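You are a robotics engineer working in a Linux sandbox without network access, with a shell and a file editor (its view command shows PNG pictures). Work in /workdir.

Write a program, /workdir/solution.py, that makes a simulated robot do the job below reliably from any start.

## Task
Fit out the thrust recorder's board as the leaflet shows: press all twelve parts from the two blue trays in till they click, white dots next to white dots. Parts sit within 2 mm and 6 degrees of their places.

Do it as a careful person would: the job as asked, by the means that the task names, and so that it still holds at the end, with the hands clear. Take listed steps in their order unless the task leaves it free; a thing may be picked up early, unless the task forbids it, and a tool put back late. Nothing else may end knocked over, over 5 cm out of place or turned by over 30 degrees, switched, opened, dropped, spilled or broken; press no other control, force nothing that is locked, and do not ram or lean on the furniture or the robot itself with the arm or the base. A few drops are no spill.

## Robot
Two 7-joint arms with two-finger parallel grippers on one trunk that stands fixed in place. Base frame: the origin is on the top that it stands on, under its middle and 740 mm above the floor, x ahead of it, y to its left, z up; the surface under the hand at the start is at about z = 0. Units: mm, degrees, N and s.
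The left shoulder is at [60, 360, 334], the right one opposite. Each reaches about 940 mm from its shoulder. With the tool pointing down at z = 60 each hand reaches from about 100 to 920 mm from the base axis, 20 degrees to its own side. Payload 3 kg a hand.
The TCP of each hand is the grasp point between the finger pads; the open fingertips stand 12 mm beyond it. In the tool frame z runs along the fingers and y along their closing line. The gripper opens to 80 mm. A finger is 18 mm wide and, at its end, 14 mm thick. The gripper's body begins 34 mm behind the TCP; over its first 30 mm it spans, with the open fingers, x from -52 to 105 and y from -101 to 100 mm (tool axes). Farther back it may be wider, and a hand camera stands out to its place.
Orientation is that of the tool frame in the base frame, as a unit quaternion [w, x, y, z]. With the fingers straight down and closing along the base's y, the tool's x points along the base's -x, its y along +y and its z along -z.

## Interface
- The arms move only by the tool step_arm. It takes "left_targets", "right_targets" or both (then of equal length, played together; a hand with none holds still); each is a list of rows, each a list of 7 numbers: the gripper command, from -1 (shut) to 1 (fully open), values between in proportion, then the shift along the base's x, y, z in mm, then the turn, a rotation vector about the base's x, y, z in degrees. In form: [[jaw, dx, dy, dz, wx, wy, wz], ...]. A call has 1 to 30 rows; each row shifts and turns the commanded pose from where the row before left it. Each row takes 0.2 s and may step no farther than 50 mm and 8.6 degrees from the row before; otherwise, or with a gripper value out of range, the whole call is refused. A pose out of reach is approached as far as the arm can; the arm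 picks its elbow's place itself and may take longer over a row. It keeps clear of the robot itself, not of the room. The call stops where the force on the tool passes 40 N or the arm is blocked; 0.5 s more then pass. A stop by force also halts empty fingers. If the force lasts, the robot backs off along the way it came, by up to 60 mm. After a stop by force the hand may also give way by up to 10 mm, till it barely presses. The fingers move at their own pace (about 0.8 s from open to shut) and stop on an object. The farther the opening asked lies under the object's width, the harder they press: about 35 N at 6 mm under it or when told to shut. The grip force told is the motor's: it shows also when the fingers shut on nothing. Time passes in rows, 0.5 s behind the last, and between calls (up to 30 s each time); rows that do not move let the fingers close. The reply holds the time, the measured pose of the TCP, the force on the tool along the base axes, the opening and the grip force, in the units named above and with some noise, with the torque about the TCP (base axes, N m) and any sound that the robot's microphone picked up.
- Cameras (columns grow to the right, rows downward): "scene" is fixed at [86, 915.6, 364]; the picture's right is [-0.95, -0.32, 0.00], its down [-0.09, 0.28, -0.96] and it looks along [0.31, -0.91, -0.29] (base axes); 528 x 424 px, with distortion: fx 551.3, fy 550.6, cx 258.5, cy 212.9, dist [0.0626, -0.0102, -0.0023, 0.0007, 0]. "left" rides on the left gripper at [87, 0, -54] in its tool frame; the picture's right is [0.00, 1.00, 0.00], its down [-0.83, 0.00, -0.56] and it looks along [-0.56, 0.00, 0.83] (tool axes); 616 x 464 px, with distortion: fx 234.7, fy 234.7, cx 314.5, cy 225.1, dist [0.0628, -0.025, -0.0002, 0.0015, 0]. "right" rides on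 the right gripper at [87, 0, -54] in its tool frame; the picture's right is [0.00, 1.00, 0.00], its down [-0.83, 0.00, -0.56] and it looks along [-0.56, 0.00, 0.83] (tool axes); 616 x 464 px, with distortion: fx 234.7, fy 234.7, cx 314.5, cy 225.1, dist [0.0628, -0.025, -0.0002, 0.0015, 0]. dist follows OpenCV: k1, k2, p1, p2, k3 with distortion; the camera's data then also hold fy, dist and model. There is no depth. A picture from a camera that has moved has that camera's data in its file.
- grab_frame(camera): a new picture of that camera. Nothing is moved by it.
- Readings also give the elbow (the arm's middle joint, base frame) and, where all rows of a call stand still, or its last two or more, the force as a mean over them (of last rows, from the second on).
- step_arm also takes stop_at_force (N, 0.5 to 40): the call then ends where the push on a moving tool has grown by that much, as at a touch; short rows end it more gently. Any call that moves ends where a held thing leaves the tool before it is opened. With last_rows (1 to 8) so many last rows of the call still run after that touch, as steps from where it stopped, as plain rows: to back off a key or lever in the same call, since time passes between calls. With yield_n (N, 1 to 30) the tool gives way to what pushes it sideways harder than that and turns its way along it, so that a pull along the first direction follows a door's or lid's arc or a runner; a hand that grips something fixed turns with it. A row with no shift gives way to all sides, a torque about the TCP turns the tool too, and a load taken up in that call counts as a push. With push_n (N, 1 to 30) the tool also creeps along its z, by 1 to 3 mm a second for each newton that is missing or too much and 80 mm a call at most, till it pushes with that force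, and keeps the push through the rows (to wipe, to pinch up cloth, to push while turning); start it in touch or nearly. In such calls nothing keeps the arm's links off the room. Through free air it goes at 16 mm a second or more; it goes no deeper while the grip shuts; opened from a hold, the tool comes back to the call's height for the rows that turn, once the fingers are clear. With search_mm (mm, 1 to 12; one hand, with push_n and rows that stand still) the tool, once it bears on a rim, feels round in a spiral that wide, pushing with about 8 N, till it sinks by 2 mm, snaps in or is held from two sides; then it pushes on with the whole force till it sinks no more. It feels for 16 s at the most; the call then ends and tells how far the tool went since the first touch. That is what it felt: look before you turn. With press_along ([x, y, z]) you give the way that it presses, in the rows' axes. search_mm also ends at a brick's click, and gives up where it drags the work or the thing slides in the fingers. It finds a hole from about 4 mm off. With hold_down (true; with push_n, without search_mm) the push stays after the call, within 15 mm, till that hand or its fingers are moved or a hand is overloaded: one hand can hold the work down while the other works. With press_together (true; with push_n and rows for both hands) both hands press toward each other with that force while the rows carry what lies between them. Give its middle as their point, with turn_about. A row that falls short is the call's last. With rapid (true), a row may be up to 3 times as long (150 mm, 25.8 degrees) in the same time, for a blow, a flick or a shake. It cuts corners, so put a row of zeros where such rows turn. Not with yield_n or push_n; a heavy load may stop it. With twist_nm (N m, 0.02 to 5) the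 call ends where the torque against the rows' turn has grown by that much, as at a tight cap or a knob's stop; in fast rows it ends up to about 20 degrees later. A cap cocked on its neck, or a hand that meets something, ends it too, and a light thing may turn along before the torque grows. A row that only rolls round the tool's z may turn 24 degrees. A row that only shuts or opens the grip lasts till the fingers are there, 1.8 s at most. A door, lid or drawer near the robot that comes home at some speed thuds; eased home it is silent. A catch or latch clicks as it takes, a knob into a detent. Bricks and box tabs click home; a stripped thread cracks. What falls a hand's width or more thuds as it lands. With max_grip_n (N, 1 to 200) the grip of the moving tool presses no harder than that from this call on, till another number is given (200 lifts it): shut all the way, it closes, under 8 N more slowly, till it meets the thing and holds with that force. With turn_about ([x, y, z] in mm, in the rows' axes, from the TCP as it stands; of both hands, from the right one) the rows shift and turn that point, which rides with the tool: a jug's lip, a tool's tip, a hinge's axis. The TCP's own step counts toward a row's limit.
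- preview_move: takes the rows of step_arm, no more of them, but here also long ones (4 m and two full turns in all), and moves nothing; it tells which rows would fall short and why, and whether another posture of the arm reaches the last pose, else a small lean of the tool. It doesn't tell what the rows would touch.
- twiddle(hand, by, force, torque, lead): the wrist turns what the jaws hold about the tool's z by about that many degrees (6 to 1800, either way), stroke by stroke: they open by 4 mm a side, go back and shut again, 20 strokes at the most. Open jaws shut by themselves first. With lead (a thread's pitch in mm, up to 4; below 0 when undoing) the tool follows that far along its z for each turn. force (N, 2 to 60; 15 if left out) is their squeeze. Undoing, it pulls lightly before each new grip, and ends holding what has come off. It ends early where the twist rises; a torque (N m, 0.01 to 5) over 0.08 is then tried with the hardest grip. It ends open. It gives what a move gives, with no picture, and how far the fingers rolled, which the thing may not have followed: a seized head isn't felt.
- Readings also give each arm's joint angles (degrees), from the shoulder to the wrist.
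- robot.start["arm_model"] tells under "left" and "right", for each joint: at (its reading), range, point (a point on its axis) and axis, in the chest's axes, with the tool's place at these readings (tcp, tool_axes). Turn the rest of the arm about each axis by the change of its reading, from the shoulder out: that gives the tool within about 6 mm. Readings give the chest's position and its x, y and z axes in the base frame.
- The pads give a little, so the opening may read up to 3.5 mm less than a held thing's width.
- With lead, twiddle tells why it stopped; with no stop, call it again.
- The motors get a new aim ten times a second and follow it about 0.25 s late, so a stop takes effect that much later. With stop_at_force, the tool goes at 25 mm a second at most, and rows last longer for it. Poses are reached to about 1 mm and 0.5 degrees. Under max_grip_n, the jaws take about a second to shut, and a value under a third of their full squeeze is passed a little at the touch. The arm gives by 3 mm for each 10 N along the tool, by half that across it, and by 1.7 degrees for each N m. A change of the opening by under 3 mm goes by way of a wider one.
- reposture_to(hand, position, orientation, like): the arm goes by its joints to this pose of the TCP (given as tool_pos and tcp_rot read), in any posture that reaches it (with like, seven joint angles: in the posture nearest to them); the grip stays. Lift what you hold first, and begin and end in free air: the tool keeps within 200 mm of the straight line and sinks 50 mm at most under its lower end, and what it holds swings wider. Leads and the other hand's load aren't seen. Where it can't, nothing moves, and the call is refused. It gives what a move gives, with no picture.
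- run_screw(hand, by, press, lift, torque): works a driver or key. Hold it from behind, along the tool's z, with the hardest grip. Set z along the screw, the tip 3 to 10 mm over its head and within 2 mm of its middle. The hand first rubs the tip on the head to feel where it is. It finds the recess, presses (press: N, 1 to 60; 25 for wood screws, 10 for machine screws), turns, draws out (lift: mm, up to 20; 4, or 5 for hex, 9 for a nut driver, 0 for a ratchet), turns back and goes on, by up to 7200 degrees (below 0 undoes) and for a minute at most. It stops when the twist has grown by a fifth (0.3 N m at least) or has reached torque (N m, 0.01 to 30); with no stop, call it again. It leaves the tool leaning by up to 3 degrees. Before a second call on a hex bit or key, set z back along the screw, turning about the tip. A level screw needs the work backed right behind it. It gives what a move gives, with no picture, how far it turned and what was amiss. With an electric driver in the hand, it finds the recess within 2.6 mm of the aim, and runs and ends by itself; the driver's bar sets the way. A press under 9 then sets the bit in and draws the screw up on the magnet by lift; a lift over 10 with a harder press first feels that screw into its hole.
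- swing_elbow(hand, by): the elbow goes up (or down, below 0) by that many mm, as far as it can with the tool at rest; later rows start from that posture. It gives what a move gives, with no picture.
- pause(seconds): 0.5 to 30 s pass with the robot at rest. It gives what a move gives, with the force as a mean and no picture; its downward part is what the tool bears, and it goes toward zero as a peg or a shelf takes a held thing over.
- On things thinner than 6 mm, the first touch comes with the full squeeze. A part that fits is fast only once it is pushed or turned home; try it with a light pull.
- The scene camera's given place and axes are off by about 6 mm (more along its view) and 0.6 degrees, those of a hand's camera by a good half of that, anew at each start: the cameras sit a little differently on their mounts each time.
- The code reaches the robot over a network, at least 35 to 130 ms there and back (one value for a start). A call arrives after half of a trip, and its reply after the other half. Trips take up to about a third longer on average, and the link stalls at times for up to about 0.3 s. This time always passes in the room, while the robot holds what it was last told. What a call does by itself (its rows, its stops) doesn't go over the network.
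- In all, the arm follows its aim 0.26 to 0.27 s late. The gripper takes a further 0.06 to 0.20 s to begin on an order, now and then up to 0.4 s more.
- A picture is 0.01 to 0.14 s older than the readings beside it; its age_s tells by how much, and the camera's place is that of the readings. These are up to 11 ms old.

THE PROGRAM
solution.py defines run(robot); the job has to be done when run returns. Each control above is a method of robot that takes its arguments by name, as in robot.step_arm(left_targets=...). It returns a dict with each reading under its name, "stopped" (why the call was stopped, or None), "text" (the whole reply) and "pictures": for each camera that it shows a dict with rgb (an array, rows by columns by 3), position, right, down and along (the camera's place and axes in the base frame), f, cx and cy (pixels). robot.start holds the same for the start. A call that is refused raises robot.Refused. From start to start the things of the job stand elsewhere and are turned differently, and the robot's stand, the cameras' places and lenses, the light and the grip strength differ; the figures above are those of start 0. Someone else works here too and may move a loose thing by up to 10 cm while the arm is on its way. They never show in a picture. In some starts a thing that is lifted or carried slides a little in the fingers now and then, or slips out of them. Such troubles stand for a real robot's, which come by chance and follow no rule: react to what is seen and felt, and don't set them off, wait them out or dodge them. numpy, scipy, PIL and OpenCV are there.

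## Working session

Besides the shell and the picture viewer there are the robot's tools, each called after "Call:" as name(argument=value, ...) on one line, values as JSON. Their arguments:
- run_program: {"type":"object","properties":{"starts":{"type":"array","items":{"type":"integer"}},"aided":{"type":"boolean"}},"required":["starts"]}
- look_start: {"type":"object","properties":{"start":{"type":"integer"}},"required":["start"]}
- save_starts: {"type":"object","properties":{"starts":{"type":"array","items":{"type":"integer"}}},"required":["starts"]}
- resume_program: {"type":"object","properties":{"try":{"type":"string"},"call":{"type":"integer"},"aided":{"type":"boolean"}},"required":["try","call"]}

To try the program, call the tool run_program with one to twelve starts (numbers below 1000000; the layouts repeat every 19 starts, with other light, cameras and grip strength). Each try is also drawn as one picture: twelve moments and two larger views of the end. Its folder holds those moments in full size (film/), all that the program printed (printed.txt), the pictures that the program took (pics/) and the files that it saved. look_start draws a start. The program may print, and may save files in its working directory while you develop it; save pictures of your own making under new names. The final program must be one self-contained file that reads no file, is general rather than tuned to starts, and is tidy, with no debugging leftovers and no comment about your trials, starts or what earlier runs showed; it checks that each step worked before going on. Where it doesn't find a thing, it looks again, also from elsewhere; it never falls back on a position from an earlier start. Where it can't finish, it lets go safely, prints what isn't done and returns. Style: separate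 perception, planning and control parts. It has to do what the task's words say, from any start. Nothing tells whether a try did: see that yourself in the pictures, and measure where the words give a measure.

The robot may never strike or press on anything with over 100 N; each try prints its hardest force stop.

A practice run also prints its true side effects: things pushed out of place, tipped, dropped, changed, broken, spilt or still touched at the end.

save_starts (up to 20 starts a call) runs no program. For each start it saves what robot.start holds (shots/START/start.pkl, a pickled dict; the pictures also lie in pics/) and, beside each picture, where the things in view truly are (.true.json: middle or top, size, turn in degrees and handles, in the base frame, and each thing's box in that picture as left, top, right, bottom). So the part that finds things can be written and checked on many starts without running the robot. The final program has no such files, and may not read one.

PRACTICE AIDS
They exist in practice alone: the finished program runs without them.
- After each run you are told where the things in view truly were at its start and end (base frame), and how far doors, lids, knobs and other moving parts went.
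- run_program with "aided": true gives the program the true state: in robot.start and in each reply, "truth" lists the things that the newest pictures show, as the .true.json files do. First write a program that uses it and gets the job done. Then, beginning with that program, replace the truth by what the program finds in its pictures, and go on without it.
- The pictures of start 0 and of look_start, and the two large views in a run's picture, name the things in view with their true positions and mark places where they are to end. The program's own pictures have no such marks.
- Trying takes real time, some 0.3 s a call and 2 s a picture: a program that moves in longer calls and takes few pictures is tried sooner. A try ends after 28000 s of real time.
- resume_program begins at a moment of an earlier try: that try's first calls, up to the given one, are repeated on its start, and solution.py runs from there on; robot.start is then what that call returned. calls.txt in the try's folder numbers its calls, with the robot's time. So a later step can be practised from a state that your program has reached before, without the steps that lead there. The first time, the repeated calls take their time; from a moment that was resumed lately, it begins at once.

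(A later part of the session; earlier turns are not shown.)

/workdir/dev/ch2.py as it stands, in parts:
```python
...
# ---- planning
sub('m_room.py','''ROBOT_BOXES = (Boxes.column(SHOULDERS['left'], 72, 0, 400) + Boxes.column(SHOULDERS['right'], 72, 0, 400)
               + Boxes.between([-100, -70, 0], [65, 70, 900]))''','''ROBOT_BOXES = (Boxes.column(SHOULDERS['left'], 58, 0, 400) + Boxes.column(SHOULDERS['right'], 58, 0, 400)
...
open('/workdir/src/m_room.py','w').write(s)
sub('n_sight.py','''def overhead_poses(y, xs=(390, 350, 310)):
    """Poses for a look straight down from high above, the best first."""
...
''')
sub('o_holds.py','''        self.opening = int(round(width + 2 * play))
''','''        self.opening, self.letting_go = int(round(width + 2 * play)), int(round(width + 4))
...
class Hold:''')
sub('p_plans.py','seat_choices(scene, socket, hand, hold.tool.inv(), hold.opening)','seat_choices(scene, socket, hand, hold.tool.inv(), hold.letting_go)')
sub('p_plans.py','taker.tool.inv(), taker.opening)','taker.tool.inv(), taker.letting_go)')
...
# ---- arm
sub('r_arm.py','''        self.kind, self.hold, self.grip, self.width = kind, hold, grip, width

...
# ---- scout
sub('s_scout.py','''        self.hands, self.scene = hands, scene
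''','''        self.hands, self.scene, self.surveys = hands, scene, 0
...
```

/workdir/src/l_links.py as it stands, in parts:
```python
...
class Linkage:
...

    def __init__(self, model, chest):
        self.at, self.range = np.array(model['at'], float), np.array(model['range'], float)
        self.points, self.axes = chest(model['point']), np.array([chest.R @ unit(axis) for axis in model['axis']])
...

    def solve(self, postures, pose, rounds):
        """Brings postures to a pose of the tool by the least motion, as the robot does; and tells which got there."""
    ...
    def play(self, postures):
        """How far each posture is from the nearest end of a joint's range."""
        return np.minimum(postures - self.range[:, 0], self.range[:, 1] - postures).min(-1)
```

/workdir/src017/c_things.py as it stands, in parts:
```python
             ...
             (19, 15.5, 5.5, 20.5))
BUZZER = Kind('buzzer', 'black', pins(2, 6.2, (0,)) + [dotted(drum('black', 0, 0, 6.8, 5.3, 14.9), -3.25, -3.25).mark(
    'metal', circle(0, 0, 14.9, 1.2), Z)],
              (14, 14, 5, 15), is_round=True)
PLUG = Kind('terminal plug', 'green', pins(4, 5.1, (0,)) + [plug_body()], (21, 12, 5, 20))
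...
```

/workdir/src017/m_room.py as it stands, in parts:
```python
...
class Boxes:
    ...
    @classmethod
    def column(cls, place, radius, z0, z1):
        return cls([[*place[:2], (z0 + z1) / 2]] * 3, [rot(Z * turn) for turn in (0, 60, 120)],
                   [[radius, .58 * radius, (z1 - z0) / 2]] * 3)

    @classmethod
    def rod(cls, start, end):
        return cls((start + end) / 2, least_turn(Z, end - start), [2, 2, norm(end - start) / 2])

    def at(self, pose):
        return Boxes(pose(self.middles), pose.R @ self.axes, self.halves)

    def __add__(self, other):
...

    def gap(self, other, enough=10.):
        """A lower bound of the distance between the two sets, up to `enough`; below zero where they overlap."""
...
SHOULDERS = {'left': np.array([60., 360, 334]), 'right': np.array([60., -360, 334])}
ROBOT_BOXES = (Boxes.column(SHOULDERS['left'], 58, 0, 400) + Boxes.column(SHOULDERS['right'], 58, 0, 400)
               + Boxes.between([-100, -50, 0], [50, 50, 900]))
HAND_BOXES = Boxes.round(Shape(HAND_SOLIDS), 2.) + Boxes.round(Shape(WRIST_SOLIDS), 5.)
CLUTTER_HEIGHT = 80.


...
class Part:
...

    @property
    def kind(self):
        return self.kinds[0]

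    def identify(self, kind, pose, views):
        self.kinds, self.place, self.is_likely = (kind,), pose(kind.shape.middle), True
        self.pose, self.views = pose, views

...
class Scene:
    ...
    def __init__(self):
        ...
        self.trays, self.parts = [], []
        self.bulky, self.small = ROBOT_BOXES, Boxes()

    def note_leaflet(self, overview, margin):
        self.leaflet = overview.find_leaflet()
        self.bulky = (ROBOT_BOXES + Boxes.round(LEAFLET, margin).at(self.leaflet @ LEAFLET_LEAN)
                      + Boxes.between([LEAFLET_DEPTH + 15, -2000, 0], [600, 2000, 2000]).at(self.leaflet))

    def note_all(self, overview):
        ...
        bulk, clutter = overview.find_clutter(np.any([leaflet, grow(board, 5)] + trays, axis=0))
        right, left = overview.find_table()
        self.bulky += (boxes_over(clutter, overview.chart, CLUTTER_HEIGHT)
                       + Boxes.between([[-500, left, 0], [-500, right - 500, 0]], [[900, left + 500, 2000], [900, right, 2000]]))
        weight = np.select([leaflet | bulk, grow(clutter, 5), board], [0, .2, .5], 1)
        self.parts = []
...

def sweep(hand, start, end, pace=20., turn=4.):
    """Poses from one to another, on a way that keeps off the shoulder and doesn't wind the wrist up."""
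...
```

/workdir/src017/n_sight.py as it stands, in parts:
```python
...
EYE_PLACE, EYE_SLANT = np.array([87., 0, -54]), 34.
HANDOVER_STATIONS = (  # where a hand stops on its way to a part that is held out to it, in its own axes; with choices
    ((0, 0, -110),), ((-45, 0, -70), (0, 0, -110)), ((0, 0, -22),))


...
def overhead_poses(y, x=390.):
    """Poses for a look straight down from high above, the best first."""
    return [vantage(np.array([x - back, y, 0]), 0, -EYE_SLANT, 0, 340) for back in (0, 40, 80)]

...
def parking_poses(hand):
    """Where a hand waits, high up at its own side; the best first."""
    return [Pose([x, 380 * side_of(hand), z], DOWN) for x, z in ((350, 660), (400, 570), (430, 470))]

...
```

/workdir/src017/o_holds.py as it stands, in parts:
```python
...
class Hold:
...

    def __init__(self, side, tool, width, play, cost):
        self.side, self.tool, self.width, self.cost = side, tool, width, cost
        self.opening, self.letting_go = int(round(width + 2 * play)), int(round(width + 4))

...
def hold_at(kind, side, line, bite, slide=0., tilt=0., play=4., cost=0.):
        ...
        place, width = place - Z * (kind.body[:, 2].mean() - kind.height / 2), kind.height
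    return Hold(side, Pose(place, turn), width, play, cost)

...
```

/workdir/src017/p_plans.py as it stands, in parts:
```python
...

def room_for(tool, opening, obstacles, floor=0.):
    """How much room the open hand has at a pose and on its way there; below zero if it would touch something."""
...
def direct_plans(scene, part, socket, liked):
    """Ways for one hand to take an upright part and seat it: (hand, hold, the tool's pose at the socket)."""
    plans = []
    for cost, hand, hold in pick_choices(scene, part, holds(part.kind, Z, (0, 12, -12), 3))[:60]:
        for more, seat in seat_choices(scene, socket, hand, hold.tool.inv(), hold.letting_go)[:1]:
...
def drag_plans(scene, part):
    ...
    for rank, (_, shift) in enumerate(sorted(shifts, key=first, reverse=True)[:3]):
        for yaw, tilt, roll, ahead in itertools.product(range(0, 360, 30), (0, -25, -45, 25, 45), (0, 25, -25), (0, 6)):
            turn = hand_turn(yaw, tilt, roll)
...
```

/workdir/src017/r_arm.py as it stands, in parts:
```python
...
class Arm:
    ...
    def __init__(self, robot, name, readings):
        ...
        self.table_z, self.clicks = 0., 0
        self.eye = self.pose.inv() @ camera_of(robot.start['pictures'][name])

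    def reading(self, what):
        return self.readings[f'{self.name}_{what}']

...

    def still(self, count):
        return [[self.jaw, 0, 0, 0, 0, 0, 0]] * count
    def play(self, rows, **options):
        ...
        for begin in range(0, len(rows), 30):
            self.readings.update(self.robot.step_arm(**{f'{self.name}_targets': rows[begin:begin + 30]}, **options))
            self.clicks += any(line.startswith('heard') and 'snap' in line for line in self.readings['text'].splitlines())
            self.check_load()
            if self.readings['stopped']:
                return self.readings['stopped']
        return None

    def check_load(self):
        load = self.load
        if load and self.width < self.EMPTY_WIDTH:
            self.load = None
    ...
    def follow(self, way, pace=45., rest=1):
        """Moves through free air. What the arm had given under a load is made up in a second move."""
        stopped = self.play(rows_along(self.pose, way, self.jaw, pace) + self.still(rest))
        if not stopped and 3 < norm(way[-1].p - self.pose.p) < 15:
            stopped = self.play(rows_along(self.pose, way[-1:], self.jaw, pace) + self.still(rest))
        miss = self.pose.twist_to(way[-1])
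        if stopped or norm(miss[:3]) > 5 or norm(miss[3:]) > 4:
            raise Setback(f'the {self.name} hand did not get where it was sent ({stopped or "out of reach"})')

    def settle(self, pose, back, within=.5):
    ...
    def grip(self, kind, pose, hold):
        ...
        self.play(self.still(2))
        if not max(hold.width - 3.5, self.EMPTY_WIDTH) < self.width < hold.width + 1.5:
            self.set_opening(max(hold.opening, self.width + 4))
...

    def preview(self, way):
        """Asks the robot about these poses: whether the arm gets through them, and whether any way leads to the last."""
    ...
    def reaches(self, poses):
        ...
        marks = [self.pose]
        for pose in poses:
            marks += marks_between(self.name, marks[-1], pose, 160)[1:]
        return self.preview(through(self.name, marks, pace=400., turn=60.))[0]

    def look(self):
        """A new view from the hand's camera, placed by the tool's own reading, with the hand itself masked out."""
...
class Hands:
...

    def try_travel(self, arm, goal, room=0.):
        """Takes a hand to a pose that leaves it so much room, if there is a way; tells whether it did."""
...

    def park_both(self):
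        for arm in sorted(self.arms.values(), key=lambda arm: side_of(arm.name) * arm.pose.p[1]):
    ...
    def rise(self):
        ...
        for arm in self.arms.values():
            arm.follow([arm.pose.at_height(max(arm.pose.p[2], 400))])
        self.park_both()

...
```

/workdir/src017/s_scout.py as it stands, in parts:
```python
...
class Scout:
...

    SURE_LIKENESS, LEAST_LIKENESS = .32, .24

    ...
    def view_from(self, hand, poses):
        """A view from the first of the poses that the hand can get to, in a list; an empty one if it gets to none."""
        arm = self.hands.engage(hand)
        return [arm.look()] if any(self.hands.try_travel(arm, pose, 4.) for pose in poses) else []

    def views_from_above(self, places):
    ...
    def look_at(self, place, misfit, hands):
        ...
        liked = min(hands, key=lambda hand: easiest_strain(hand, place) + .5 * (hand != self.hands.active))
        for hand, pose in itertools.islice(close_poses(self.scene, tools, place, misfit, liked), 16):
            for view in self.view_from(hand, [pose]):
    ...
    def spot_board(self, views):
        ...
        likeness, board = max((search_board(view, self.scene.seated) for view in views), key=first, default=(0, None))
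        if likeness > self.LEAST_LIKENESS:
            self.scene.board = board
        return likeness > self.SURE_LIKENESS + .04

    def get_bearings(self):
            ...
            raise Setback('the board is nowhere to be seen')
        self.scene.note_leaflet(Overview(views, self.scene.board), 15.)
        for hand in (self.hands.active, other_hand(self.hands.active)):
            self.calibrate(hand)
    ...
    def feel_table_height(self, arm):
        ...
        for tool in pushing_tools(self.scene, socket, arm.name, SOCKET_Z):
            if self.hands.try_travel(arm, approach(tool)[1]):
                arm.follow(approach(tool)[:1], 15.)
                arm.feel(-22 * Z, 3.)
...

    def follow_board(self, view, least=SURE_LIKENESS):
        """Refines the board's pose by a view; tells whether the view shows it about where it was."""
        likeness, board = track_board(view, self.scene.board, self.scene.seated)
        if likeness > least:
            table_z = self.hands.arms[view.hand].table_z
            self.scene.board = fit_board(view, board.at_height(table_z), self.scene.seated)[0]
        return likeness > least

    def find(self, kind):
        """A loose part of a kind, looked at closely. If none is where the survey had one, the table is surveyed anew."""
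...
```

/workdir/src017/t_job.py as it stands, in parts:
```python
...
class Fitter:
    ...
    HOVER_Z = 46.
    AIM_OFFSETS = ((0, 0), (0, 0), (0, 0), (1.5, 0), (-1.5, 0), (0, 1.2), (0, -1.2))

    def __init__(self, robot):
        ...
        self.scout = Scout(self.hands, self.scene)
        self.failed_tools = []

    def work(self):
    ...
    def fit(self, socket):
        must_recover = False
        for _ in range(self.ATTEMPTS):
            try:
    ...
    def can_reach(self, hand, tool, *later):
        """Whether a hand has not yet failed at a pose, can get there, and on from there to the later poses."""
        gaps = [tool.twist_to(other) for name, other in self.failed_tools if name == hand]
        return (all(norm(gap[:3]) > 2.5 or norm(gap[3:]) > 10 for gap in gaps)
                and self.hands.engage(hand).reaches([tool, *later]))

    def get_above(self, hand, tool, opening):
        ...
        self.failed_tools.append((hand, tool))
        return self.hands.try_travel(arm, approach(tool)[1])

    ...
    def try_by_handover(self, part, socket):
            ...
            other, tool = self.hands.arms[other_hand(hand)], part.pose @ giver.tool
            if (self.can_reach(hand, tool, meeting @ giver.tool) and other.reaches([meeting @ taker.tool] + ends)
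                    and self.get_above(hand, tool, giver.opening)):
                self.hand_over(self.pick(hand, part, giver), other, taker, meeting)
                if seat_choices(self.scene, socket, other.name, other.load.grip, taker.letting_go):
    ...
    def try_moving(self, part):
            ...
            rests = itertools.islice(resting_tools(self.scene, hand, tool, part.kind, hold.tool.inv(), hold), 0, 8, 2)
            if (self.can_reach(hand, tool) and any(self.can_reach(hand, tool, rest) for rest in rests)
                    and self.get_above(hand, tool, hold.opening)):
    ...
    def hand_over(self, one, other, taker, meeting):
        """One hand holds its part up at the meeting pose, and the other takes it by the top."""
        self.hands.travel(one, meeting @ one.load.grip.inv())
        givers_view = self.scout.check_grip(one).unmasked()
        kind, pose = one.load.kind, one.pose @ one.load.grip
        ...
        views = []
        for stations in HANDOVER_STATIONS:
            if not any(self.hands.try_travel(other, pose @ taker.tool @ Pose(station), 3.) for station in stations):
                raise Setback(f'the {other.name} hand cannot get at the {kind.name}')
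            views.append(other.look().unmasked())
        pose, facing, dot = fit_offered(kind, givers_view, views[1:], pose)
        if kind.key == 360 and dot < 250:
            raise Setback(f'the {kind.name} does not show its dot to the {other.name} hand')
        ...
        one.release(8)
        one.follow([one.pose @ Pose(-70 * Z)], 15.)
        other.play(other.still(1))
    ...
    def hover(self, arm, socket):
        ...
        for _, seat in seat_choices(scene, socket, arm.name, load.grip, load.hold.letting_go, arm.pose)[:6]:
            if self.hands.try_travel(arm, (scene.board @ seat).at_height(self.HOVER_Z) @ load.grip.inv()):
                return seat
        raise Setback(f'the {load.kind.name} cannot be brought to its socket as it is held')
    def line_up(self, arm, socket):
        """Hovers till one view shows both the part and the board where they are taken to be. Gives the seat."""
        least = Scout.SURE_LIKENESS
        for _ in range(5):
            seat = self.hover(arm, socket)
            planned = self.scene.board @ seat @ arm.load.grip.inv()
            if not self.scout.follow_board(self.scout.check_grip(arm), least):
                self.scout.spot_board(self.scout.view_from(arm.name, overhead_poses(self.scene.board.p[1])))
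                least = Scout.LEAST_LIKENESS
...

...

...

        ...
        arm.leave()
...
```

```bash
cd /workdir/dev; export OMP_NUM_THREADS=1; python3 - <<'E'
from ed import sub
sub('c_things.py',"""BUZZER = Kind('buzzer', 'black', pins(2, 6.2, (0,)) + [dotted(drum('black', 0, 0, 6.8, 5.3, 14.9), -3.25, -3.25).mark(
    'metal', circle(0, 0, 14.9, 1.2), Z)],
              (14, 14, 5, 15), is_round=True)""","""BUZZER = Kind('buzzer', 'black', pins(2, 6.2, (0,))
              + [dotted(drum('black', 0, 0, 6.8, 5.3, 14.9), -3.37, -3.13).mark('metal', circle(0, 0, 14.9, 1.2), Z)],
              (14, 14, 5, 15), is_round=True)""")
E
python3 - <<'E'
from lib import *
np.set_printoptions(precision=0,suppress=True,linewidth=200)
st=load('dump/st.pkl'); chest=Pose(st['chest position'],np.transpose(st['chest axes']))
L=Linkage(st['arm_model']['left'],chest)
P,A,p,R=L.frames([0,0,0,90,0,90,0]); print(P[0]); print(A[0]); print(p,R)
print(L.range.T, Linkage(st['arm_model']['right'],chest).range.T)
# foot keep-out by my boxes
S=SHOULDERS['left']*[1,1,0]
for az,lims in ((-37,(158,144,128,110,98,165,139,112)),(0,(158,None,None,108,96,167,136,108)),(60,(147,None,None,99,89,None,127,99))):
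  out=rot(Z*az)@X; o=[]
  for (tilt,flip),r in zip(((0,0),(15,0),(30,0),(45,0),(60,0),(-30,1),(-45,1),(-60,1)),lims):
    if r is None: continue
    B=Boxes.round(Shape(HAND_SOLIDS+WRIST_SOLIDS+finger_solids(30))).at(Pose(S+out*r+20*Z,hand_turn(az+180+180*flip,tilt)))
    pts=S+np.outer(np.arange(0,330,5),Z); loc=np.einsum('nmi,mij->nmj',pts[:,None]-B.middles,B.axes); d=np.linalg.norm(np.maximum(abs(loc)-B.halves,0),axis=2)
    o.append('%d:%s z%d'%(tilt,d.min(0)[[0,1,2,4,5]].round().astype(int).tolist(),5*d.min(1).argmin()))
  print(az,*o,sep='\n   ')
for tilt,roll in((30,30),(30,-30),(45,45),(45,-45)):
    r={30:133,45:126}[tilt]; az=-37; out=rot(Z*az)@X
    B=Boxes.round(Shape(HAND_SOLIDS+WRIST_SOLIDS+finger_solids(30))).at(Pose(S+out*r+20*Z,hand_turn(az+180+roll,tilt)))
    loc=np.einsum('nmi,mij->nmj',pts[:,None]-B.middles,B.axes); d=np.linalg.norm(np.maximum(abs(loc)-B.halves,0),axis=2); print(tilt,roll,d.min(0).round())
E
cat bench.py | cut -c1-200
```

```text
[[ 60. 360. 334.]
 [ 60. 360. 334.]
 [ 60. 360. 650.]
 [143. 360. 650.]
 [527. 360. 733.]
 [527. 360. 733.]
 [615. 360. 626.]]
[[ 0.  0. -1.]
 [ 0.  1.  0.]
 [-0. -0. -1.]
 [-0.  1.  0.]
 [-1. -0. -0.]
 [ 0.  1. -0.]
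 [ 0.  0.  1.]]
[[615. 360. 526.]] [[[-1.  0. -0.]
  [ 0.  1. -0.]
  [ 0. -0. -1.]]]
[[-164.  -99. -164.    6. -164.  -33. -209.]
 [ 164.   99.  164.  174.  164.  179.  119.]] [[-164.  -99. -164.    6. -164.  -33. -209.]
 [ 164.   99.  164.  174.  164.  179.  119.]]
-37
   0:[137, 106, 237, 108, 150] z65
   15:[133, 105, 232, 124, 133] z75
   30:[127, 104, 219, 139, 115] z85
   45:[119, 104, 198, 151, 96] z20
   60:[117, 109, 179, 167, 84] z20
   -30:[164, 204, 88, 176, 152] z115
   -45:[148, 184, 90, 180, 125] z135
   -60:[131, 159, 94, 181, 98] z145
0
   0:[137, 106, 237, 108, 150] z65
   45:[117, 102, 196, 149, 94] z20
   60:[115, 107, 177, 165, 83] z20
   -30:[166, 206, 90, 178, 154] z115
   -45:[145, 181, 87, 177, 122] z135
   -60:[127, 155, 90, 177, 94] z145
60
   0:[126, 95, 226, 97, 139] z65
   45:[108, 93, 187, 140, 86] z20
   60:[108, 100, 170, 158, 76] z20
   -45:[136, 172, 78, 168, 113] z135
   -60:[118, 146, 81, 168, 85] z145
30 30 [114. 104. 212. 180. 127. 108. 115. 119. 130. 141. 147.]
30 -30 [114. 104. 212. 180. 127. 130. 141. 147. 108. 115. 119.]
45 45 [ 98. 109. 192. 175. 136.  96. 103. 107. 128. 141. 148.]
45 -45 [ 98. 109. 192. 175. 136. 128. 141. 148.  96. 103. 107.]
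from lib import *
def things(s):
    T=[]
    for f in glob.glob(f'/workdir/shots/{s}/pics/*.true.json'):
        j=json.load(open(f)); j=j if isinstance(j,list) else j.get('things') or list(j.values())[0]
        for t in j:
            if not any(u['name']==t['name'] and norm(np.subtract(u['centre'],t['centre']))<3 for u in T): T.append(t)
    return T
def scene_of(s,known=True):
    T=things(s); sc=Scene(); get=lambda w:[t for t in T if w in t['name']]
    b=get('carrier')[0]; sc.board=Pose([*b['centre'][:2],0],rot(Z*b['yaw']))
    l=get('leaflet')[0]; R=rot(Z*(l['yaw']+90)); sc.leaflet=Pose(np.r_[l['centre'][:2],0]-R@X*96.5,R)
    sc.bulky=(ROBOT_BOXES+Boxes.round(LEAFLET,4).at(sc.leaflet@LEAFLET_LEAN)+Boxes.between([LEAFLET_DEPTH+15,-2000,0],[600,2000,2000]).at(sc.leaflet))
    tr=[t['centre'] for t in get(' tray')]
    if len(tr)==1: tr.append([365,tr[0][1]+510])
    sc.trays=[Pose([*c[:2],0]) for c in tr]
    for t in sc.trays: sc.small+=Boxes.between(TRAY.low[1:],TRAY.high[1:],.3).at(t)
    for t in T:
        w=t['name'].split()
        if len(w)>1 and w[1] in KN and 'tray' not in w:
            k=KN[w[1]]; R=rot(Z*t['yaw'])
            if t['tilt']>170: R=R@rot(X*180)
            elif t['tilt']>45: R=R@(rot(Y*90) if k is FUSE and t['foot_top_z'][1]>15 else rot(X*(90 if s%2 else -90)))
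            p=Pose(t['centre']-R@k.shape.middle,R); p=p.shifted(Z*(sc.floor_at(np.array(t['centre']))-lowest(k,p)))
            part=Part((k,),p.p); part.identify(k,p,[]); sc.parts.append(part)
        elif t.get('size') and not any(x in t['name'] for x in('carrier','leaflet',' tray')):
            sc.bulky+=Boxes([[0,0,0]],np.eye(3),np.array(t['size'])/2+5).at(Pose(t['centre'],rot(Z*t['yaw'])))
    return sc,T
if __name__=='__main__':
  for s in range(int(sys.argv[1]),int(sys.argv[2])):
    sc,T=scene_of(s); out=[]
    for sock in SOCKETS:
        P=[p for p in sc.parts if p.kind is sock.kind]
        if not P: out.append(sock.label+':missing'); continue
        part=P[0]; up=upper_side(part.kind,part.pose)[2]>.7
        pl=(direct_plans(sc,part,sock,'left') if up else handover_plans(sc,part,sock))
        w='%s%s'%(sock.label,part.place[:2].round().astype(int).tolist())
        if pl:
            if pl[0][1].cost>2.5 or len(pl)<2: out.append('%s %s%d c%.1f'%(w,'d' if up else 'h',len(pl),pl[0][1].cost))
        else:
            pl=move_plans(sc,part)
            out.append('%s MOVE%d c%.1f'%(w,len(pl),pl[0][1].cost) if pl else '%s DRAG%d'%(w,len(drag_plans(sc,part))))
        sc.parts.remove(part); sc.seated.append(sock)
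    print(s,' | '.join(out),flush=True)
```

```bash
cd /workdir; ls runs/018_start0/film | head -20; python3 -c "
import cv2,glob,numpy as np
f=sorted(glob.glob('runs/018_start1/film/*'))
a=[cv2.imread(f[i]) for i in (2,8)]; g=sorted(glob.glob('runs/018_start0/film/*')); a+=[cv2.imread(g[i]) for i in (3,7)]
a=[cv2.resize(x,(560,420)) for x in a]; cv2.imwrite('dev/v.png',np.vstack([np.hstack(a[:2]),np.hstack(a[2:])]))"
```

```text
00_0s.png
01_15s.png
02_22s.png
03_33s.png
04_46s.png
05_63s.png
06_69s.png
07_81s.png
08_94s.png
09_107s.png
10_112s.png
11_119s.png
```

View /workdir/dev/v.png

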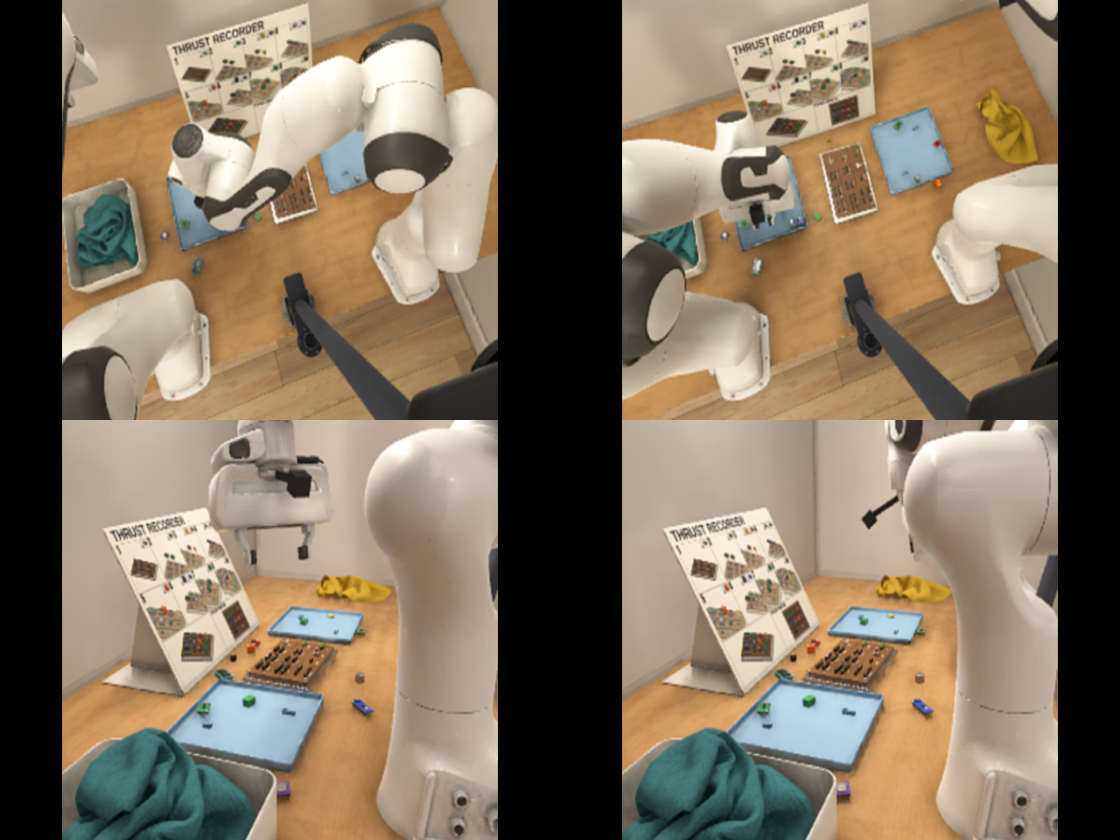

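```bash
cd /workdir/dev; export OMP_NUM_THREADS=1; python3 - <<'E'
from ed import sub
import re
# ---- linkage
sub('l_links.py','''    def __init__(self, model, chest):
''','''    LINK_RADIUS = 65.

    def __init__(self, model, chest):
''')
sub('l_links.py','''    def solve(self, postures, pose, rounds):''','''    def balls(self, postures):
        """For each posture, the middles of balls that cover the elbow, the forearm and the wrist."""
        points, axes = (array.swapaxes(0, 1) for array in self.frames(postures)[:2])
        elbow, wrist = points[3], points[5]
        return np.stack([elbow - 45 * axes[3], elbow + 45 * axes[3], (2 * elbow + wrist) / 3, (elbow + 2 * wrist) / 3,
                         wrist - 60 * axes[5], wrist + 60 * axes[5]], axis=1)

    def solve(self, postures, pose, rounds):''')
sub('l_links.py','''        return np.minimum(postures - self.range[:, 0], self.range[:, 1] - postures).min(-1)
''','''        return np.minimum(postures - self.range[:, 0], self.range[:, 1] - postures).min(-1)

    def awkwardness(self, postures):
        """Nothing for a posture with the elbow up, the forearm not rolled and all joints well within their ranges."""
        return (postures[:, 2] / 55) ** 2 + (postures[:, 4] / 90) ** 2 + np.maximum(0, 16 - self.play(postures)) / 5
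''')
# ---- boxes
f='m_room.py'
sub(f,'''    def column(cls, place, radius, z0, z1):
        return cls([[*place[:2], (z0 + z1) / 2]] * 3, [rot(Z * turn) for turn in (0, 60, 120)],
                   [[radius, .58 * radius, (z1 - z0) / 2]] * 3)

    @classmethod
    def rod(cls, start, end):
        return cls((start + end) / 2, least_turn(Z, end - start), [2, 2, norm(end - start) / 2])

    def at(self, pose):
        return Boxes(pose(self.middles), pose.R @ self.axes, self.halves)
''','''    def column(cls, place, radius, z0, z1, count=3):
        return cls([[*place[:2], (z0 + z1) / 2]] * count, [rot(Z * 180 * step / count) for step in range(count)],
                   [[radius, radius * np.tan(np.pi / 2 / count), (z1 - z0) / 2]] * count)

    @classmethod
    def rod(cls, start, end, radius=2.):
        return cls((start + end) / 2, least_turn(Z, end - start), [radius, radius, norm(end - start) / 2])

    def at(self, *poses):
        """The set at a pose, or a copy of it at each of several."""
        return Boxes([pose(self.middles) for pose in poses], [pose.R @ self.axes for pose in poses],
                     [self.halves] * len(poses))
''')
sub(f,'''    def gap(self, other, enough=10.):''','''    def distances(self, points):
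        """How far each of the points is from the nearest box."""
        inside = points.reshape(1, -1, 3) @ self.axes - self.middles[:, None] @ self.axes
        return np.linalg.norm(np.maximum(abs(inside) - self.halves[:, None], 0), axis=2).min(0).reshape(points.shape[:-1])

    def gap(self, other, enough=10.):''')
sub(f,'''ROBOT_BOXES = (Boxes.column(SHOULDERS['left'], 58, 0, 400) + Boxes.column(SHOULDERS['right'], 58, 0, 400)
               + Boxes.between([-100, -50, 0], [50, 50, 900]))
''','''ROBOT_BOXES = sum((Boxes.column(shoulder, radius, z0, z1, 8) for shoulder in SHOULDERS.values()  # with the margin that
                   for radius, z0, z1 in ((85, 0, 400), (99, 40, 90))), Boxes.between([-100, -50, 0], [50, 50, 900]))  # it keeps
''')
sub(f,'''        self.bulky, self.small = ROBOT_BOXES, Boxes()

    def note_leaflet(self, overview, margin):
        self.leaflet = overview.find_leaflet()
        self.bulky = (ROBOT_BOXES + Boxes.round(LEAFLET, margin).at(self.leaflet @ LEAFLET_LEAN)
                      + Boxes.between([LEAFLET_DEPTH + 15, -2000, 0], [600, 2000, 2000]).at(self.leaflet))
''','''        self.free_span = np.array([-500., 500])  # between which y there is no wall; at first only what the robot fills
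        self.standing, self.small = FAR_HALF, Boxes()

    @property
    def bulky(self):
        right, left = self.free_span
        walls = Boxes.between([[-900, left, 0], [-900, right - 500, 0]], [[900, left + 500, 2000], [900, right, 2000]])
        return ROBOT_BOXES + walls + self.standing

    def note_room(self, right, left):
        self.free_span = np.array([min(self.free_span[0], right), max(self.free_span[1], left)])

    def note_leaflet(self, overview, margin):
        self.leaflet = overview.find_leaflet()
        self.standing = (Boxes.round(LEAFLET, margin).at(self.leaflet @ LEAFLET_LEAN)
                         + Boxes.between([LEAFLET_DEPTH + 15, -2000, 0], [600, 2000, 2000]).at(self.leaflet))
''')
sub(f,'''        right, left = overview.find_table()
        self.bulky += (boxes_over(clutter, overview.chart, CLUTTER_HEIGHT)
                       + Boxes.between([[-500, left, 0], [-500, right - 500, 0]], [[900, left + 500, 2000], [900, right, 2000]]))
''','''        self.standing += boxes_over(clutter, overview.chart, CLUTTER_HEIGHT)
        self.note_room(*overview.find_table())
''')
sub(f,'''CLUTTER_HEIGHT = 80.
''','''FAR_HALF = Boxes.between([530, -2000, 0], [2000, 2000, 300])  # kept clear of till it is known what stands there
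CLUTTER_HEIGHT = 80.
''')
s=open('../src/'+f).read()
s=s[:s.index('def sweep(')]+'''def straight(start, marks, pace=25., turn=8.):
    """Poses, close together, on the straight ways from mark to mark."""
    poses = []
    for mark in marks:
        twist = start.twist_to(mark)
        count = int(np.ceil(max(norm(twist[:3]) / pace, norm(twist[3:]) / turn, 1)))
        poses += [start.nudged(twist * step / count) for step in range(1, count + 1)]
        start = mark
    return poses


def tops(hand, pose, height):
    """The poses at a height that a hand may rise to: straight up, back along its fingers, or away from the shoulders."""
    rise = height - pose.p[2]
    if rise < 3:
        return [pose]
    away = pose
    for name, shoulder in SHOULDERS.items():
        out = (away.p - 200 * away.R[:, 2] - shoulder) * FLAT[:3]
        away = away.shifted(unit(out) * max(0, (330 if name == hand else 240) - norm(out)))
    return [top.at_height(height) for top in (pose, pose @ Pose(-rise * Z), away)]


class Navigator:
    """Finds ways for an arm. Near the table its tool glides straight; higher up the arm swings by its joints."""

    HEIGHTS = (110., 200., 330.)  # from where swings start and where they end
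    DETOURS = (np.random.default_rng(0).normal(size=(60, 7)) * np.linspace(0, 32, 60)[:, None]
               * [1, 1, .5, 1, .5, 1, .5])

    def __init__(self, hand, linkage, body, obstacles, bulky):
        self.hand, self.linkage, self.body, self.obstacles, self.bulky = hand, linkage, body, obstacles, bulky

    def hand_room(self, poses):
        boxes = self.body.at(*poses)
        return min(boxes.gap(self.obstacles, 21.), boxes.bottom() - 20)

    def link_room(self, postures):
        balls = self.linkage.balls(postures)
        return np.minimum(self.bulky.distances(balls), balls[..., 2] - 15).min(1) - self.linkage.LINK_RADIUS

    def hand_gets_through(self, start, marks):
        """Whether the hand keeps 8 mm clear on a glide, or else as clear as at its ends."""
        needed = min(8., self.hand_room([start]) - .5, self.hand_room(marks[-1:]) - .5)
        return self.hand_room(straight(start, marks, 15., 4.)) > needed

    def glide(self, postures, start, marks):
        """What those of the postures come to in which the arm can follow its tool from mark to mark."""
        postures = np.reshape(postures, (-1, 7))
        if not len(postures):
            return postures
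        room, play = np.minimum(self.link_room(postures) - 3, 0), np.minimum(self.linkage.play(postures) - 1, 3)
        are_fine = True
        for pose in straight(start, marks):
            postures, are_there = self.linkage.solve(postures, pose, 3)
            are_fine &= are_there & (self.link_room(postures) > room) & (self.linkage.play(postures) > play)
        return postures[are_fine]

    def short_ways(self, posture, start, goal, onward):
        """Glides to a goal that is near, straight or up and over, from which the arm can glide on."""
        twist = start.twist_to(goal)
        if norm(twist[:3]) < 130 and norm(twist[3:]) < 50:
            for marks in ([goal], [pose.at_height(max(pose.p[2], 85)) for pose in (start, goal)] + [goal]):
                if self.hand_gets_through(start, marks) and len(self.glide(posture, start, [*marks, *onward])):
                    yield marks

    def exits(self, posture, start, height):
        """Glides up to a height."""
        for top in tops(self.hand, start, height):
            if top is not start and self.hand_gets_through(start, [top]) and len(self.glide(posture, start, [top])):
                yield [top]

    def entries(self, goal, onward, height):
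        """Postures at a height from which the arm can glide down to a goal and on from there; the easiest first."""
        end, *back = [goal, *onward][::-1]
        postures = self.linkage.postures_for(end)
        if len(postures):
            postures = postures[(self.link_room(postures) > 4) & (self.linkage.play(postures) > 4)]
            postures = postures[np.argsort(self.linkage.awkwardness(postures))]
        for top in tops(self.hand, goal, height):
            found = self.glide(postures, end, back + [top]) if self.hand_gets_through(goal, [top]) else ()
            if len(found):
                return unlike(found)
        return []

    def can_swing(self, one, two):
        """Whether all keeps clear as the joints go evenly from one posture to another, and the tool doesn't stray far."""
        postures = np.linspace(one, two, int(abs(two - one).max() / 3) + 3)
        tools = self.linkage.tools(postures)
        places, rooms = np.array([tool.p for tool in tools]), self.link_room(postures)
        strays = np.linalg.norm(places - np.linspace(places[0], places[-1], len(places)), axis=1)
        return (strays.max() < 170 and places[:, 2].min() > places[[0, -1], 2].min() - 30
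                and rooms.min() > min(10, rooms[[0, -1]].min() - 2)
                and self.hand_room(tools) > min(20, self.hand_room([tools[0], tools[-1]]) - 1))

    def swings(self, one, two):
        """The postures by which the arm can swing from one posture to another; none if no way is found."""
        if self.can_swing(one, two):
            return [two]
        stops = (one + two) / 2 + self.DETOURS
        for stop in stops[(self.linkage.play(stops) > 5) & (self.link_room(stops) > 10)]:
            if self.can_swing(one, stop) and self.can_swing(stop, two):
                return [stop, two]
        return []


def unlike(postures):
    """The first few of the postures that differ clearly from each other."""
    kept = []
    for posture in postures:
        if len(kept) < 3 and all(abs(posture - other).max() > 20 for other in kept):
            kept.append(posture)
    return kept
'''
open('../src/'+f,'w').write(s)

# ---- arm
f='r_arm.py'
sub(f,'''        self.eye = self.pose.inv() @ camera_of(robot.start['pictures'][name])
''','''        self.eye = self.pose.inv() @ camera_of(robot.start['pictures'][name])
        chest = Pose(readings['chest position'], np.transpose(readings['chest axes']))
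        self.linkage = Linkage(robot.start['arm_model'][name], chest)
''')
sub(f,'''    @property
    def width(self):''','''    @property
    def posture(self):
        return np.array(self.reading('joint angles'), float)

    @property
    def width(self):''')
sub(f,'''    def still(self, count):''','''    @property
    def boxes(self):
        """The boxes of the whole arm where it is."""
        points = self.linkage.frames(self.posture)[0][0]
        return self.body.at(self.pose) + Boxes.rod(*points[1:3], 70) + Boxes.rod(*points[3:5], 70)

    def still(self, count):''')
sub(f,'''            self.readings.update(self.robot.step_arm(**{f'{self.name}_targets': rows[begin:begin + 30]}, **options))
            self.clicks += any(line.startswith('heard') and 'snap' in line for line in self.readings['text'].splitlines())
            self.check_load()
            if self.readings['stopped']:
                return self.readings['stopped']
        return None

    def check_load(self):
        load = self.load
''','''            self.heed(self.robot.step_arm(**{f'{self.name}_targets': rows[begin:begin + 30]}, **options))
            if self.readings['stopped']:
                return self.readings['stopped']
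        return None

    def heed(self, reply):
        """Takes in the reply to a move: listens for a click, and makes sure that what was held still is."""
        self.readings.update(reply)
        self.clicks += any(line.startswith('heard') and 'snap' in line for line in reply['text'].splitlines())
        load = self.load
''')
sub(f,'''        miss = self.pose.twist_to(way[-1])
        if stopped or norm(miss[:3]) > 5 or norm(miss[3:]) > 4:
            raise Setback(f'the {self.name} hand did not get where it was sent ({stopped or "out of reach"})')
''','''        self.check_arrival(way[-1])

    def swing(self, posture):
        """Goes by the joints to a posture; tells whether the robot took that on."""
        pose = self.linkage.tools(posture)[0]
        turn = np.roll(Rotation.from_matrix(pose.R).as_quat(), 1)
        try:
            self.heed(self.robot.reposture_to(hand=self.name, position=pose.p.tolist(), orientation=turn.tolist(),
                                              like=posture.tolist()))
        except self.robot.Refused:
            return False
        self.check_arrival(pose)
        return True

    def check_arrival(self, pose):
        stopped, miss = self.readings['stopped'], self.pose.twist_to(pose)
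        if stopped or norm(miss[:3]) > 5 or norm(miss[3:]) > 4:
            raise Setback(f'the {self.name} hand did not get where it was sent ({stopped or "out of reach"})')

    def try_gliding(self, ways, onward=()):
        """Follows the first of the ways that the robot finds open, and open on from there; tells whether one was."""
        for way in ways:
            rows = rows_along(self.pose, [*way, *onward], self.jaw, 1e4, 1e4)
            if 'every row' in self.robot.preview_move(**{f'{self.name}_targets': rows})['text']:
                self.follow(way, 30. if self.load else 45., 2)
                return True
        return False
''')
sub(f,'''        stopped = self.play(rows_along(self.pose, way, self.jaw, pace) + self.still(rest))
        if not stopped and 3 < norm(way[-1].p - self.pose.p) < 15:
            stopped = self.play(''','''        stopped = self.play(rows_along(self.pose, way, self.jaw, pace) + self.still(rest))
        if not stopped and 3 < norm(way[-1].p - self.pose.p) < 15:
            self.play(''')
sub(f,"max(hold.width - 3.5, self.EMPTY_WIDTH)","max(hold.least_width - 3.5, self.EMPTY_WIDTH)")
s=open('../src/'+f).read()
s=s[:s.index('    def preview(self')]+s[s.index('    def look(self'):]
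a=s.index('    def try_travel('); b=s.index('    def park_both')
s=s[:a]+'''    def navigator(self, arm, body, others):
        return Navigator(arm.name, arm.linkage, body, self.scene.obstacles() + others, self.scene.bulky + others)

    def reaches(self, hand, goal, *onward):
        """Whether an arm has a posture for a pose and for gliding on from there, once the other arm is out of its way."""
        navigator = self.navigator(self.arms[hand], HAND_BOXES, Boxes())
        return bool(navigator.entries(goal, onward, Navigator.HEIGHTS[0]))

    def try_travel(self, arm, goal, *onward, room=0.):
        """Takes a hand to a pose that leaves it so much room and from which it can glide on; tells whether it did."""
        navigator = self.navigator(arm, arm.body, self.arms[other_hand(arm.name)].boxes)
        if arm.body.at(goal).gap(navigator.obstacles) <= room:
            return False
        if arm.try_gliding(navigator.short_ways(arm.posture, arm.pose, goal, onward), onward):
            return True
        for height in Navigator.HEIGHTS:
            for entry in navigator.entries(goal, onward, height):
                arm.try_gliding(navigator.exits(arm.posture, arm.pose, height))
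                postures = navigator.swings(arm.posture, entry)
                if postures and all(arm.swing(posture) for posture in postures):
                    return arm.try_gliding([[goal]], onward)
        return False

    def park(self, arm):
        goals = parking_poses(arm.name)
        if min(norm(goal.p - arm.pose.p) for goal in goals) > 40 and not any(self.try_travel(arm, goal) for goal in goals):
            raise Setback(f'the {arm.name} hand finds no way aside')

'''+s[b:]
open('../src/'+f,'w').write(s)
sub(f,'''            arm.follow([arm.pose.at_height(max(arm.pose.p[2], 400))])
''','''            self.scene.note_room(arm.pose.p[1] - 135, arm.pose.p[1] + 135)
            arm.follow([arm.pose.at_height(max(arm.pose.p[2], 400))])
''')
# ---- holds
f='o_holds.py'
sub(f,'''    def __init__(self, side, tool, width, play, cost):
        self.side, self.tool, self.width, self.cost = side, tool, width, cost
''','''    def __init__(self, side, tool, least_width, width, play, cost):
        self.side, self.tool, self.cost = side, tool, cost
        self.least_width, self.width = least_width, width  # these differ where pins may or may not meet a finger
''')
sub(f,"return Hold(side, Pose(place, turn), width, play, cost)","return Hold(side, Pose(place, turn), 2 * extent(kind, line), width, play, cost)")
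# ---- sight
f='n_sight.py'
sub(f,'''    return [vantage(np.array([x - back, y, 0]), 0, -EYE_SLANT, 0, 340) for back in (0, 40, 80)]''','''    yaws = (0, 180) if x > 300 else (180, 0)
    return [vantage(np.array([x - back, y, 0]), yaw, -EYE_SLANT, 0, 340) for back in (0, 40, 80) for yaw in yaws]''')
sub(f,"380 * side_of(hand)","350 * side_of(hand)")
# ---- scout
f='s_scout.py'
sub(f,'''        arm = self.hands.engage(hand)
        return [arm.look()] if any(self.hands.try_travel(arm, pose, 4.) for pose in poses) else []
''','''        for pose in poses:
            if self.hands.reaches(hand, pose) and self.hands.try_travel(self.hands.engage(hand), pose, room=4.):
                return [self.hands.arms[hand].look()]
        return []
''')
sub(f,"misfit, liked), 16)","misfit, liked), 60)")
sub(f,"return likeness > self.SURE_LIKENESS + .04","return likeness > self.SURE_LIKENESS")
sub(f,"SURE_LIKENESS, LEAST_LIKENESS = .32, .24","SURE_LIKENESS, LEAST_LIKENESS = .32, .2")
sub(f,'''        self.scene.note_leaflet(Overview(views, self.scene.board), 15.)
''','''        self.scene.note_leaflet(Overview(views, self.scene.board), np.array([15, 28, 15]))
        self.scene.note_room(self.scene.board.p[1] - 600, self.scene.board.p[1] + 600)
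''')
sub(f,"if self.hands.try_travel(arm, approach(tool)[1]):","if self.hands.try_travel(arm, *way_down(tool)):")
sub(f,'''        likeness, board = track_board(view, self.scene.board, self.scene.seated)
        if likeness > least:
            table_z = self.hands.arms[view.hand].table_z
            self.scene.board = fit_board(view, board.at_height(table_z), self.scene.seated)[0]
        return likeness > least
''','''        likeness, board = track_board(view, self.scene.board, self.scene.seated)
        is_there = likeness > (self.LEAST_LIKENESS if norm(self.scene.board.twist_to(board)) < 3 else self.SURE_LIKENESS)
        if is_there:
            table_z = self.hands.arms[view.hand].table_z
            self.scene.board = fit_board(view, board.at_height(table_z), self.scene.seated)[0]
        return is_there
''')
sub(f,"def follow_board(self, view, least=SURE_LIKENESS):","def follow_board(self, view):")
sub(f,"if likeness > self.LEAST_LIKENESS:\n            self.scene.board = board","if likeness > (self.LEAST_LIKENESS + self.SURE_LIKENESS) / 2:\n            self.scene.board = board")
# ---- plans
f='p_plans.py'
sub(f,'''def room_for(''','''def way_down(tool):
    """The poses by which a hand comes down to a part: from where it may come to any way, to where it grips."""
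    return approach(tool)[::-1] + [tool]


def room_for(''')
sub(f,"itertools.product(range(0, 360, 30), (0, -25, -45, 25, 45), (0, 25, -25), (0, 6)):","itertools.product(yaws, (0, 25, -25, -45, -54, -60), (0, 25, -25), (0, 6)):")
sub(f,"    plans = []\n    for rank, (_, shift)","    plans, yaws = [], heading(middle - nearest) + np.arange(0, 360, 30)\n    for rank, (_, shift)")
# ---- job
f='t_job.py'
sub(f,"    AIM_OFFSETS = ((0, 0), (0, 0), (0, 0), (1.5, 0), (-1.5, 0), (0, 1.2), (0, -1.2))\n","    AIM_OFFSETS = (((0, 0), (0, 0)), ((0, 0), (1.5, 0), (-1.5, 0)), ((0, 0), (0, 1.2), (0, -1.2)))\n")
sub(f,"        self.failed_tools = []\n","        self.failed_tools, self.misses = [], 0\n")
sub(f,"        must_recover = False\n        for _ in range(self.ATTEMPTS)","        must_recover, self.misses = False, 0\n        for _ in range(self.ATTEMPTS)")
sub(f,'''        """Whether a hand has not yet failed at a pose, can get there, and on from there to the later poses."""''','''        """Whether a hand has not yet failed at a pose, and can come down to it and to the later poses."""''')
sub(f,"and self.hands.engage(hand).reaches([tool, *later]))","and all(self.hands.reaches(hand, *way_down(pose)) for pose in (tool, *later)))")
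sub(f,"        return self.hands.try_travel(arm, approach(tool)[1])","        return self.hands.try_travel(arm, *way_down(tool))")
sub(f,'''            if (self.can_reach(hand, tool, meeting @ giver.tool) and other.reaches([meeting @ taker.tool] + ends)
                    and self.get_above(hand, tool, giver.opening)):
''','''            if (self.can_reach(hand, tool) and all(self.can_reach(other.name, end) for end in ends)
                    and self.hands.reaches(hand, meeting @ giver.tool, meeting @ giver.tool @ BACK_OFF)
                    and self.hands.reaches(other.name, *(meeting @ taker.tool @ step for step in HANDOVER_WAY))
                    and self.get_above(hand, tool, giver.opening)):
''')
sub(f,"and any(self.can_reach(hand, tool, rest) for rest in rests)","and any(self.can_reach(hand, rest) for rest in rests)")
sub(f,'''        self.hands.travel(one, meeting @ one.load.grip.inv())
''','''        tool = meeting @ one.load.grip.inv()
        if not self.hands.try_travel(one, tool, tool @ BACK_OFF):
            raise Setback(f'the {one.name} hand cannot hold the {one.load.kind.name} out')
''')
sub(f,'''        for stations in HANDOVER_STATIONS:
            if not any(self.hands.try_travel(other, pose @ taker.tool @ Pose(station), 3.) for station in stations):
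                raise Setback(f'the {other.name} hand cannot get at the {kind.name}')
            views.append(other.look().unmasked())
        pose, facing, dot = fit_offered(kind, givers_view, views[1:], pose)
''','''        far, aside, near, end = (pose @ taker.tool @ step for step in HANDOVER_WAY)
        if not self.hands.try_travel(other, far, aside, near, end, room=3.):
            raise Setback(f'the {other.name} hand cannot get at the {kind.name}')
        for station in (aside, near):
            if not self.hands.try_travel(other, station, room=3.) and station is near:
                raise Setback(f'the {other.name} hand cannot get near the {kind.name}')
            views.append(other.look().unmasked())
        pose, facing, dot = fit_offered(kind, givers_view, views, pose)
''')
sub(f,"one.follow([one.pose @ Pose(-70 * Z)], 15.)","one.follow([one.pose @ BACK_OFF], 15.)")
sub(f,'''            if self.hands.try_travel(arm, (scene.board @ seat).at_height(self.HOVER_Z) @ load.grip.inv()):
''','''            goal = scene.board @ seat
            if self.hands.try_travel(arm, goal.at_height(self.HOVER_Z) @ load.grip.inv(), goal @ load.grip.inv()):
''')
sub(f,"        least = Scout.SURE_LIKENESS\n","")
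sub(f,"self.scout.check_grip(arm), least):","self.scout.check_grip(arm)):")
sub(f,"                least = Scout.LEAST_LIKENESS\n","")
sub(f,'''        """Presses the held part home. If it misses, it is lined up anew, and later tried a little to one side."""
        kind = socket.kind
        for misses, (along, across) in enumerate(self.AIM_OFFSETS):
            if misses == 2:
                self.feel_grip_depth(arm)
''','''        """Presses the held part home. If it misses, it is lined up anew; after a new grip also a little to one side."""
        kind = socket.kind
        for along, across in self.AIM_OFFSETS[self.misses % len(self.AIM_OFFSETS)]:
''')
sub(f,"        raise Setback(f'the {kind.name} does not go in')","        self.misses += 1\n        raise Setback(f'the {kind.name} does not go in as it is held')")
sub(f,"            if self.hands.try_travel(arm, approach(tool)[1]):\n                outcome","            if self.hands.try_travel(arm, *way_down(tool)):\n                outcome")
s=open('../src/'+f).read()
a=s.index('    def touch_down('); b=s.index('    def make_safe')
s=s[:a]+'''    def put_down(self, arm):
        """Lowers the held part till it touches the table or a tray, at a place with room round it, and lets it go."""
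        self.hands.engage(arm.name)
        load = arm.load
        goals = resting_tools(self.scene, arm.name, arm.pose, load.kind, load.grip, load.hold)
        if not any(self.hands.try_travel(arm, *way_down(goal)) for goal in itertools.chain(goals, load.origins)):
            raise Setback(f'there is no room to put the {load.kind.name} down')
        self.scout.check_grip(arm)
        arm.follow([arm.pose.shifted(-26 * unit(Z - arm.pose.R[:, 2]))], 15.)
        arm.feel(-24 * Z, 3.)
        self.scene.parts.insert(0, Part((load.kind,), (arm.pose @ load.grip)(load.kind.shape.middle)))
        arm.release(2)
        arm.leave()

'''+s[b:]
open('../src/'+f,'w').write(s)
sub('n_sight.py','''HANDOVER_STATIONS = (  # where a hand stops on its way to a part that is held out to it, in its own axes; with choices
    ((0, 0, -110),), ((-45, 0, -70), (0, 0, -110)), ((0, 0, -22),))
''','''
# The way by which a hand comes to a part that is held out to it, in its own axes. It looks from the two middle poses.
HANDOVER_WAY = [Pose(place) for place in ((0, 0, -110), (-45, 0, -70), (0, 0, -22), (0, 0, 0))]
BACK_OFF = Pose(-70 * Z)
''')
E
sed -n '/def between/,/^$/p;/def round/,/^$/p' ../src/m_room.py; grep -n "HANDOVER_STATIONS\|\.travel(\|unwind\|raised(" ../src/*.py z_log.py | cut -c1-120
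```

```text
    def between(cls, low, high, margin=0.):
        low, high = np.reshape(low, (-1, 3)), np.reshape(high, (-1, 3))
        return cls((low + high) / 2, [np.eye(3)] * len(low), (high - low) / 2 + margin)

    def round(cls, shape, margin=0.):
        return cls.between(shape.low, shape.high, margin)

z_log.py:73:after(Hands,'unwind',lambda r,b,s,a,g:a.name)
```

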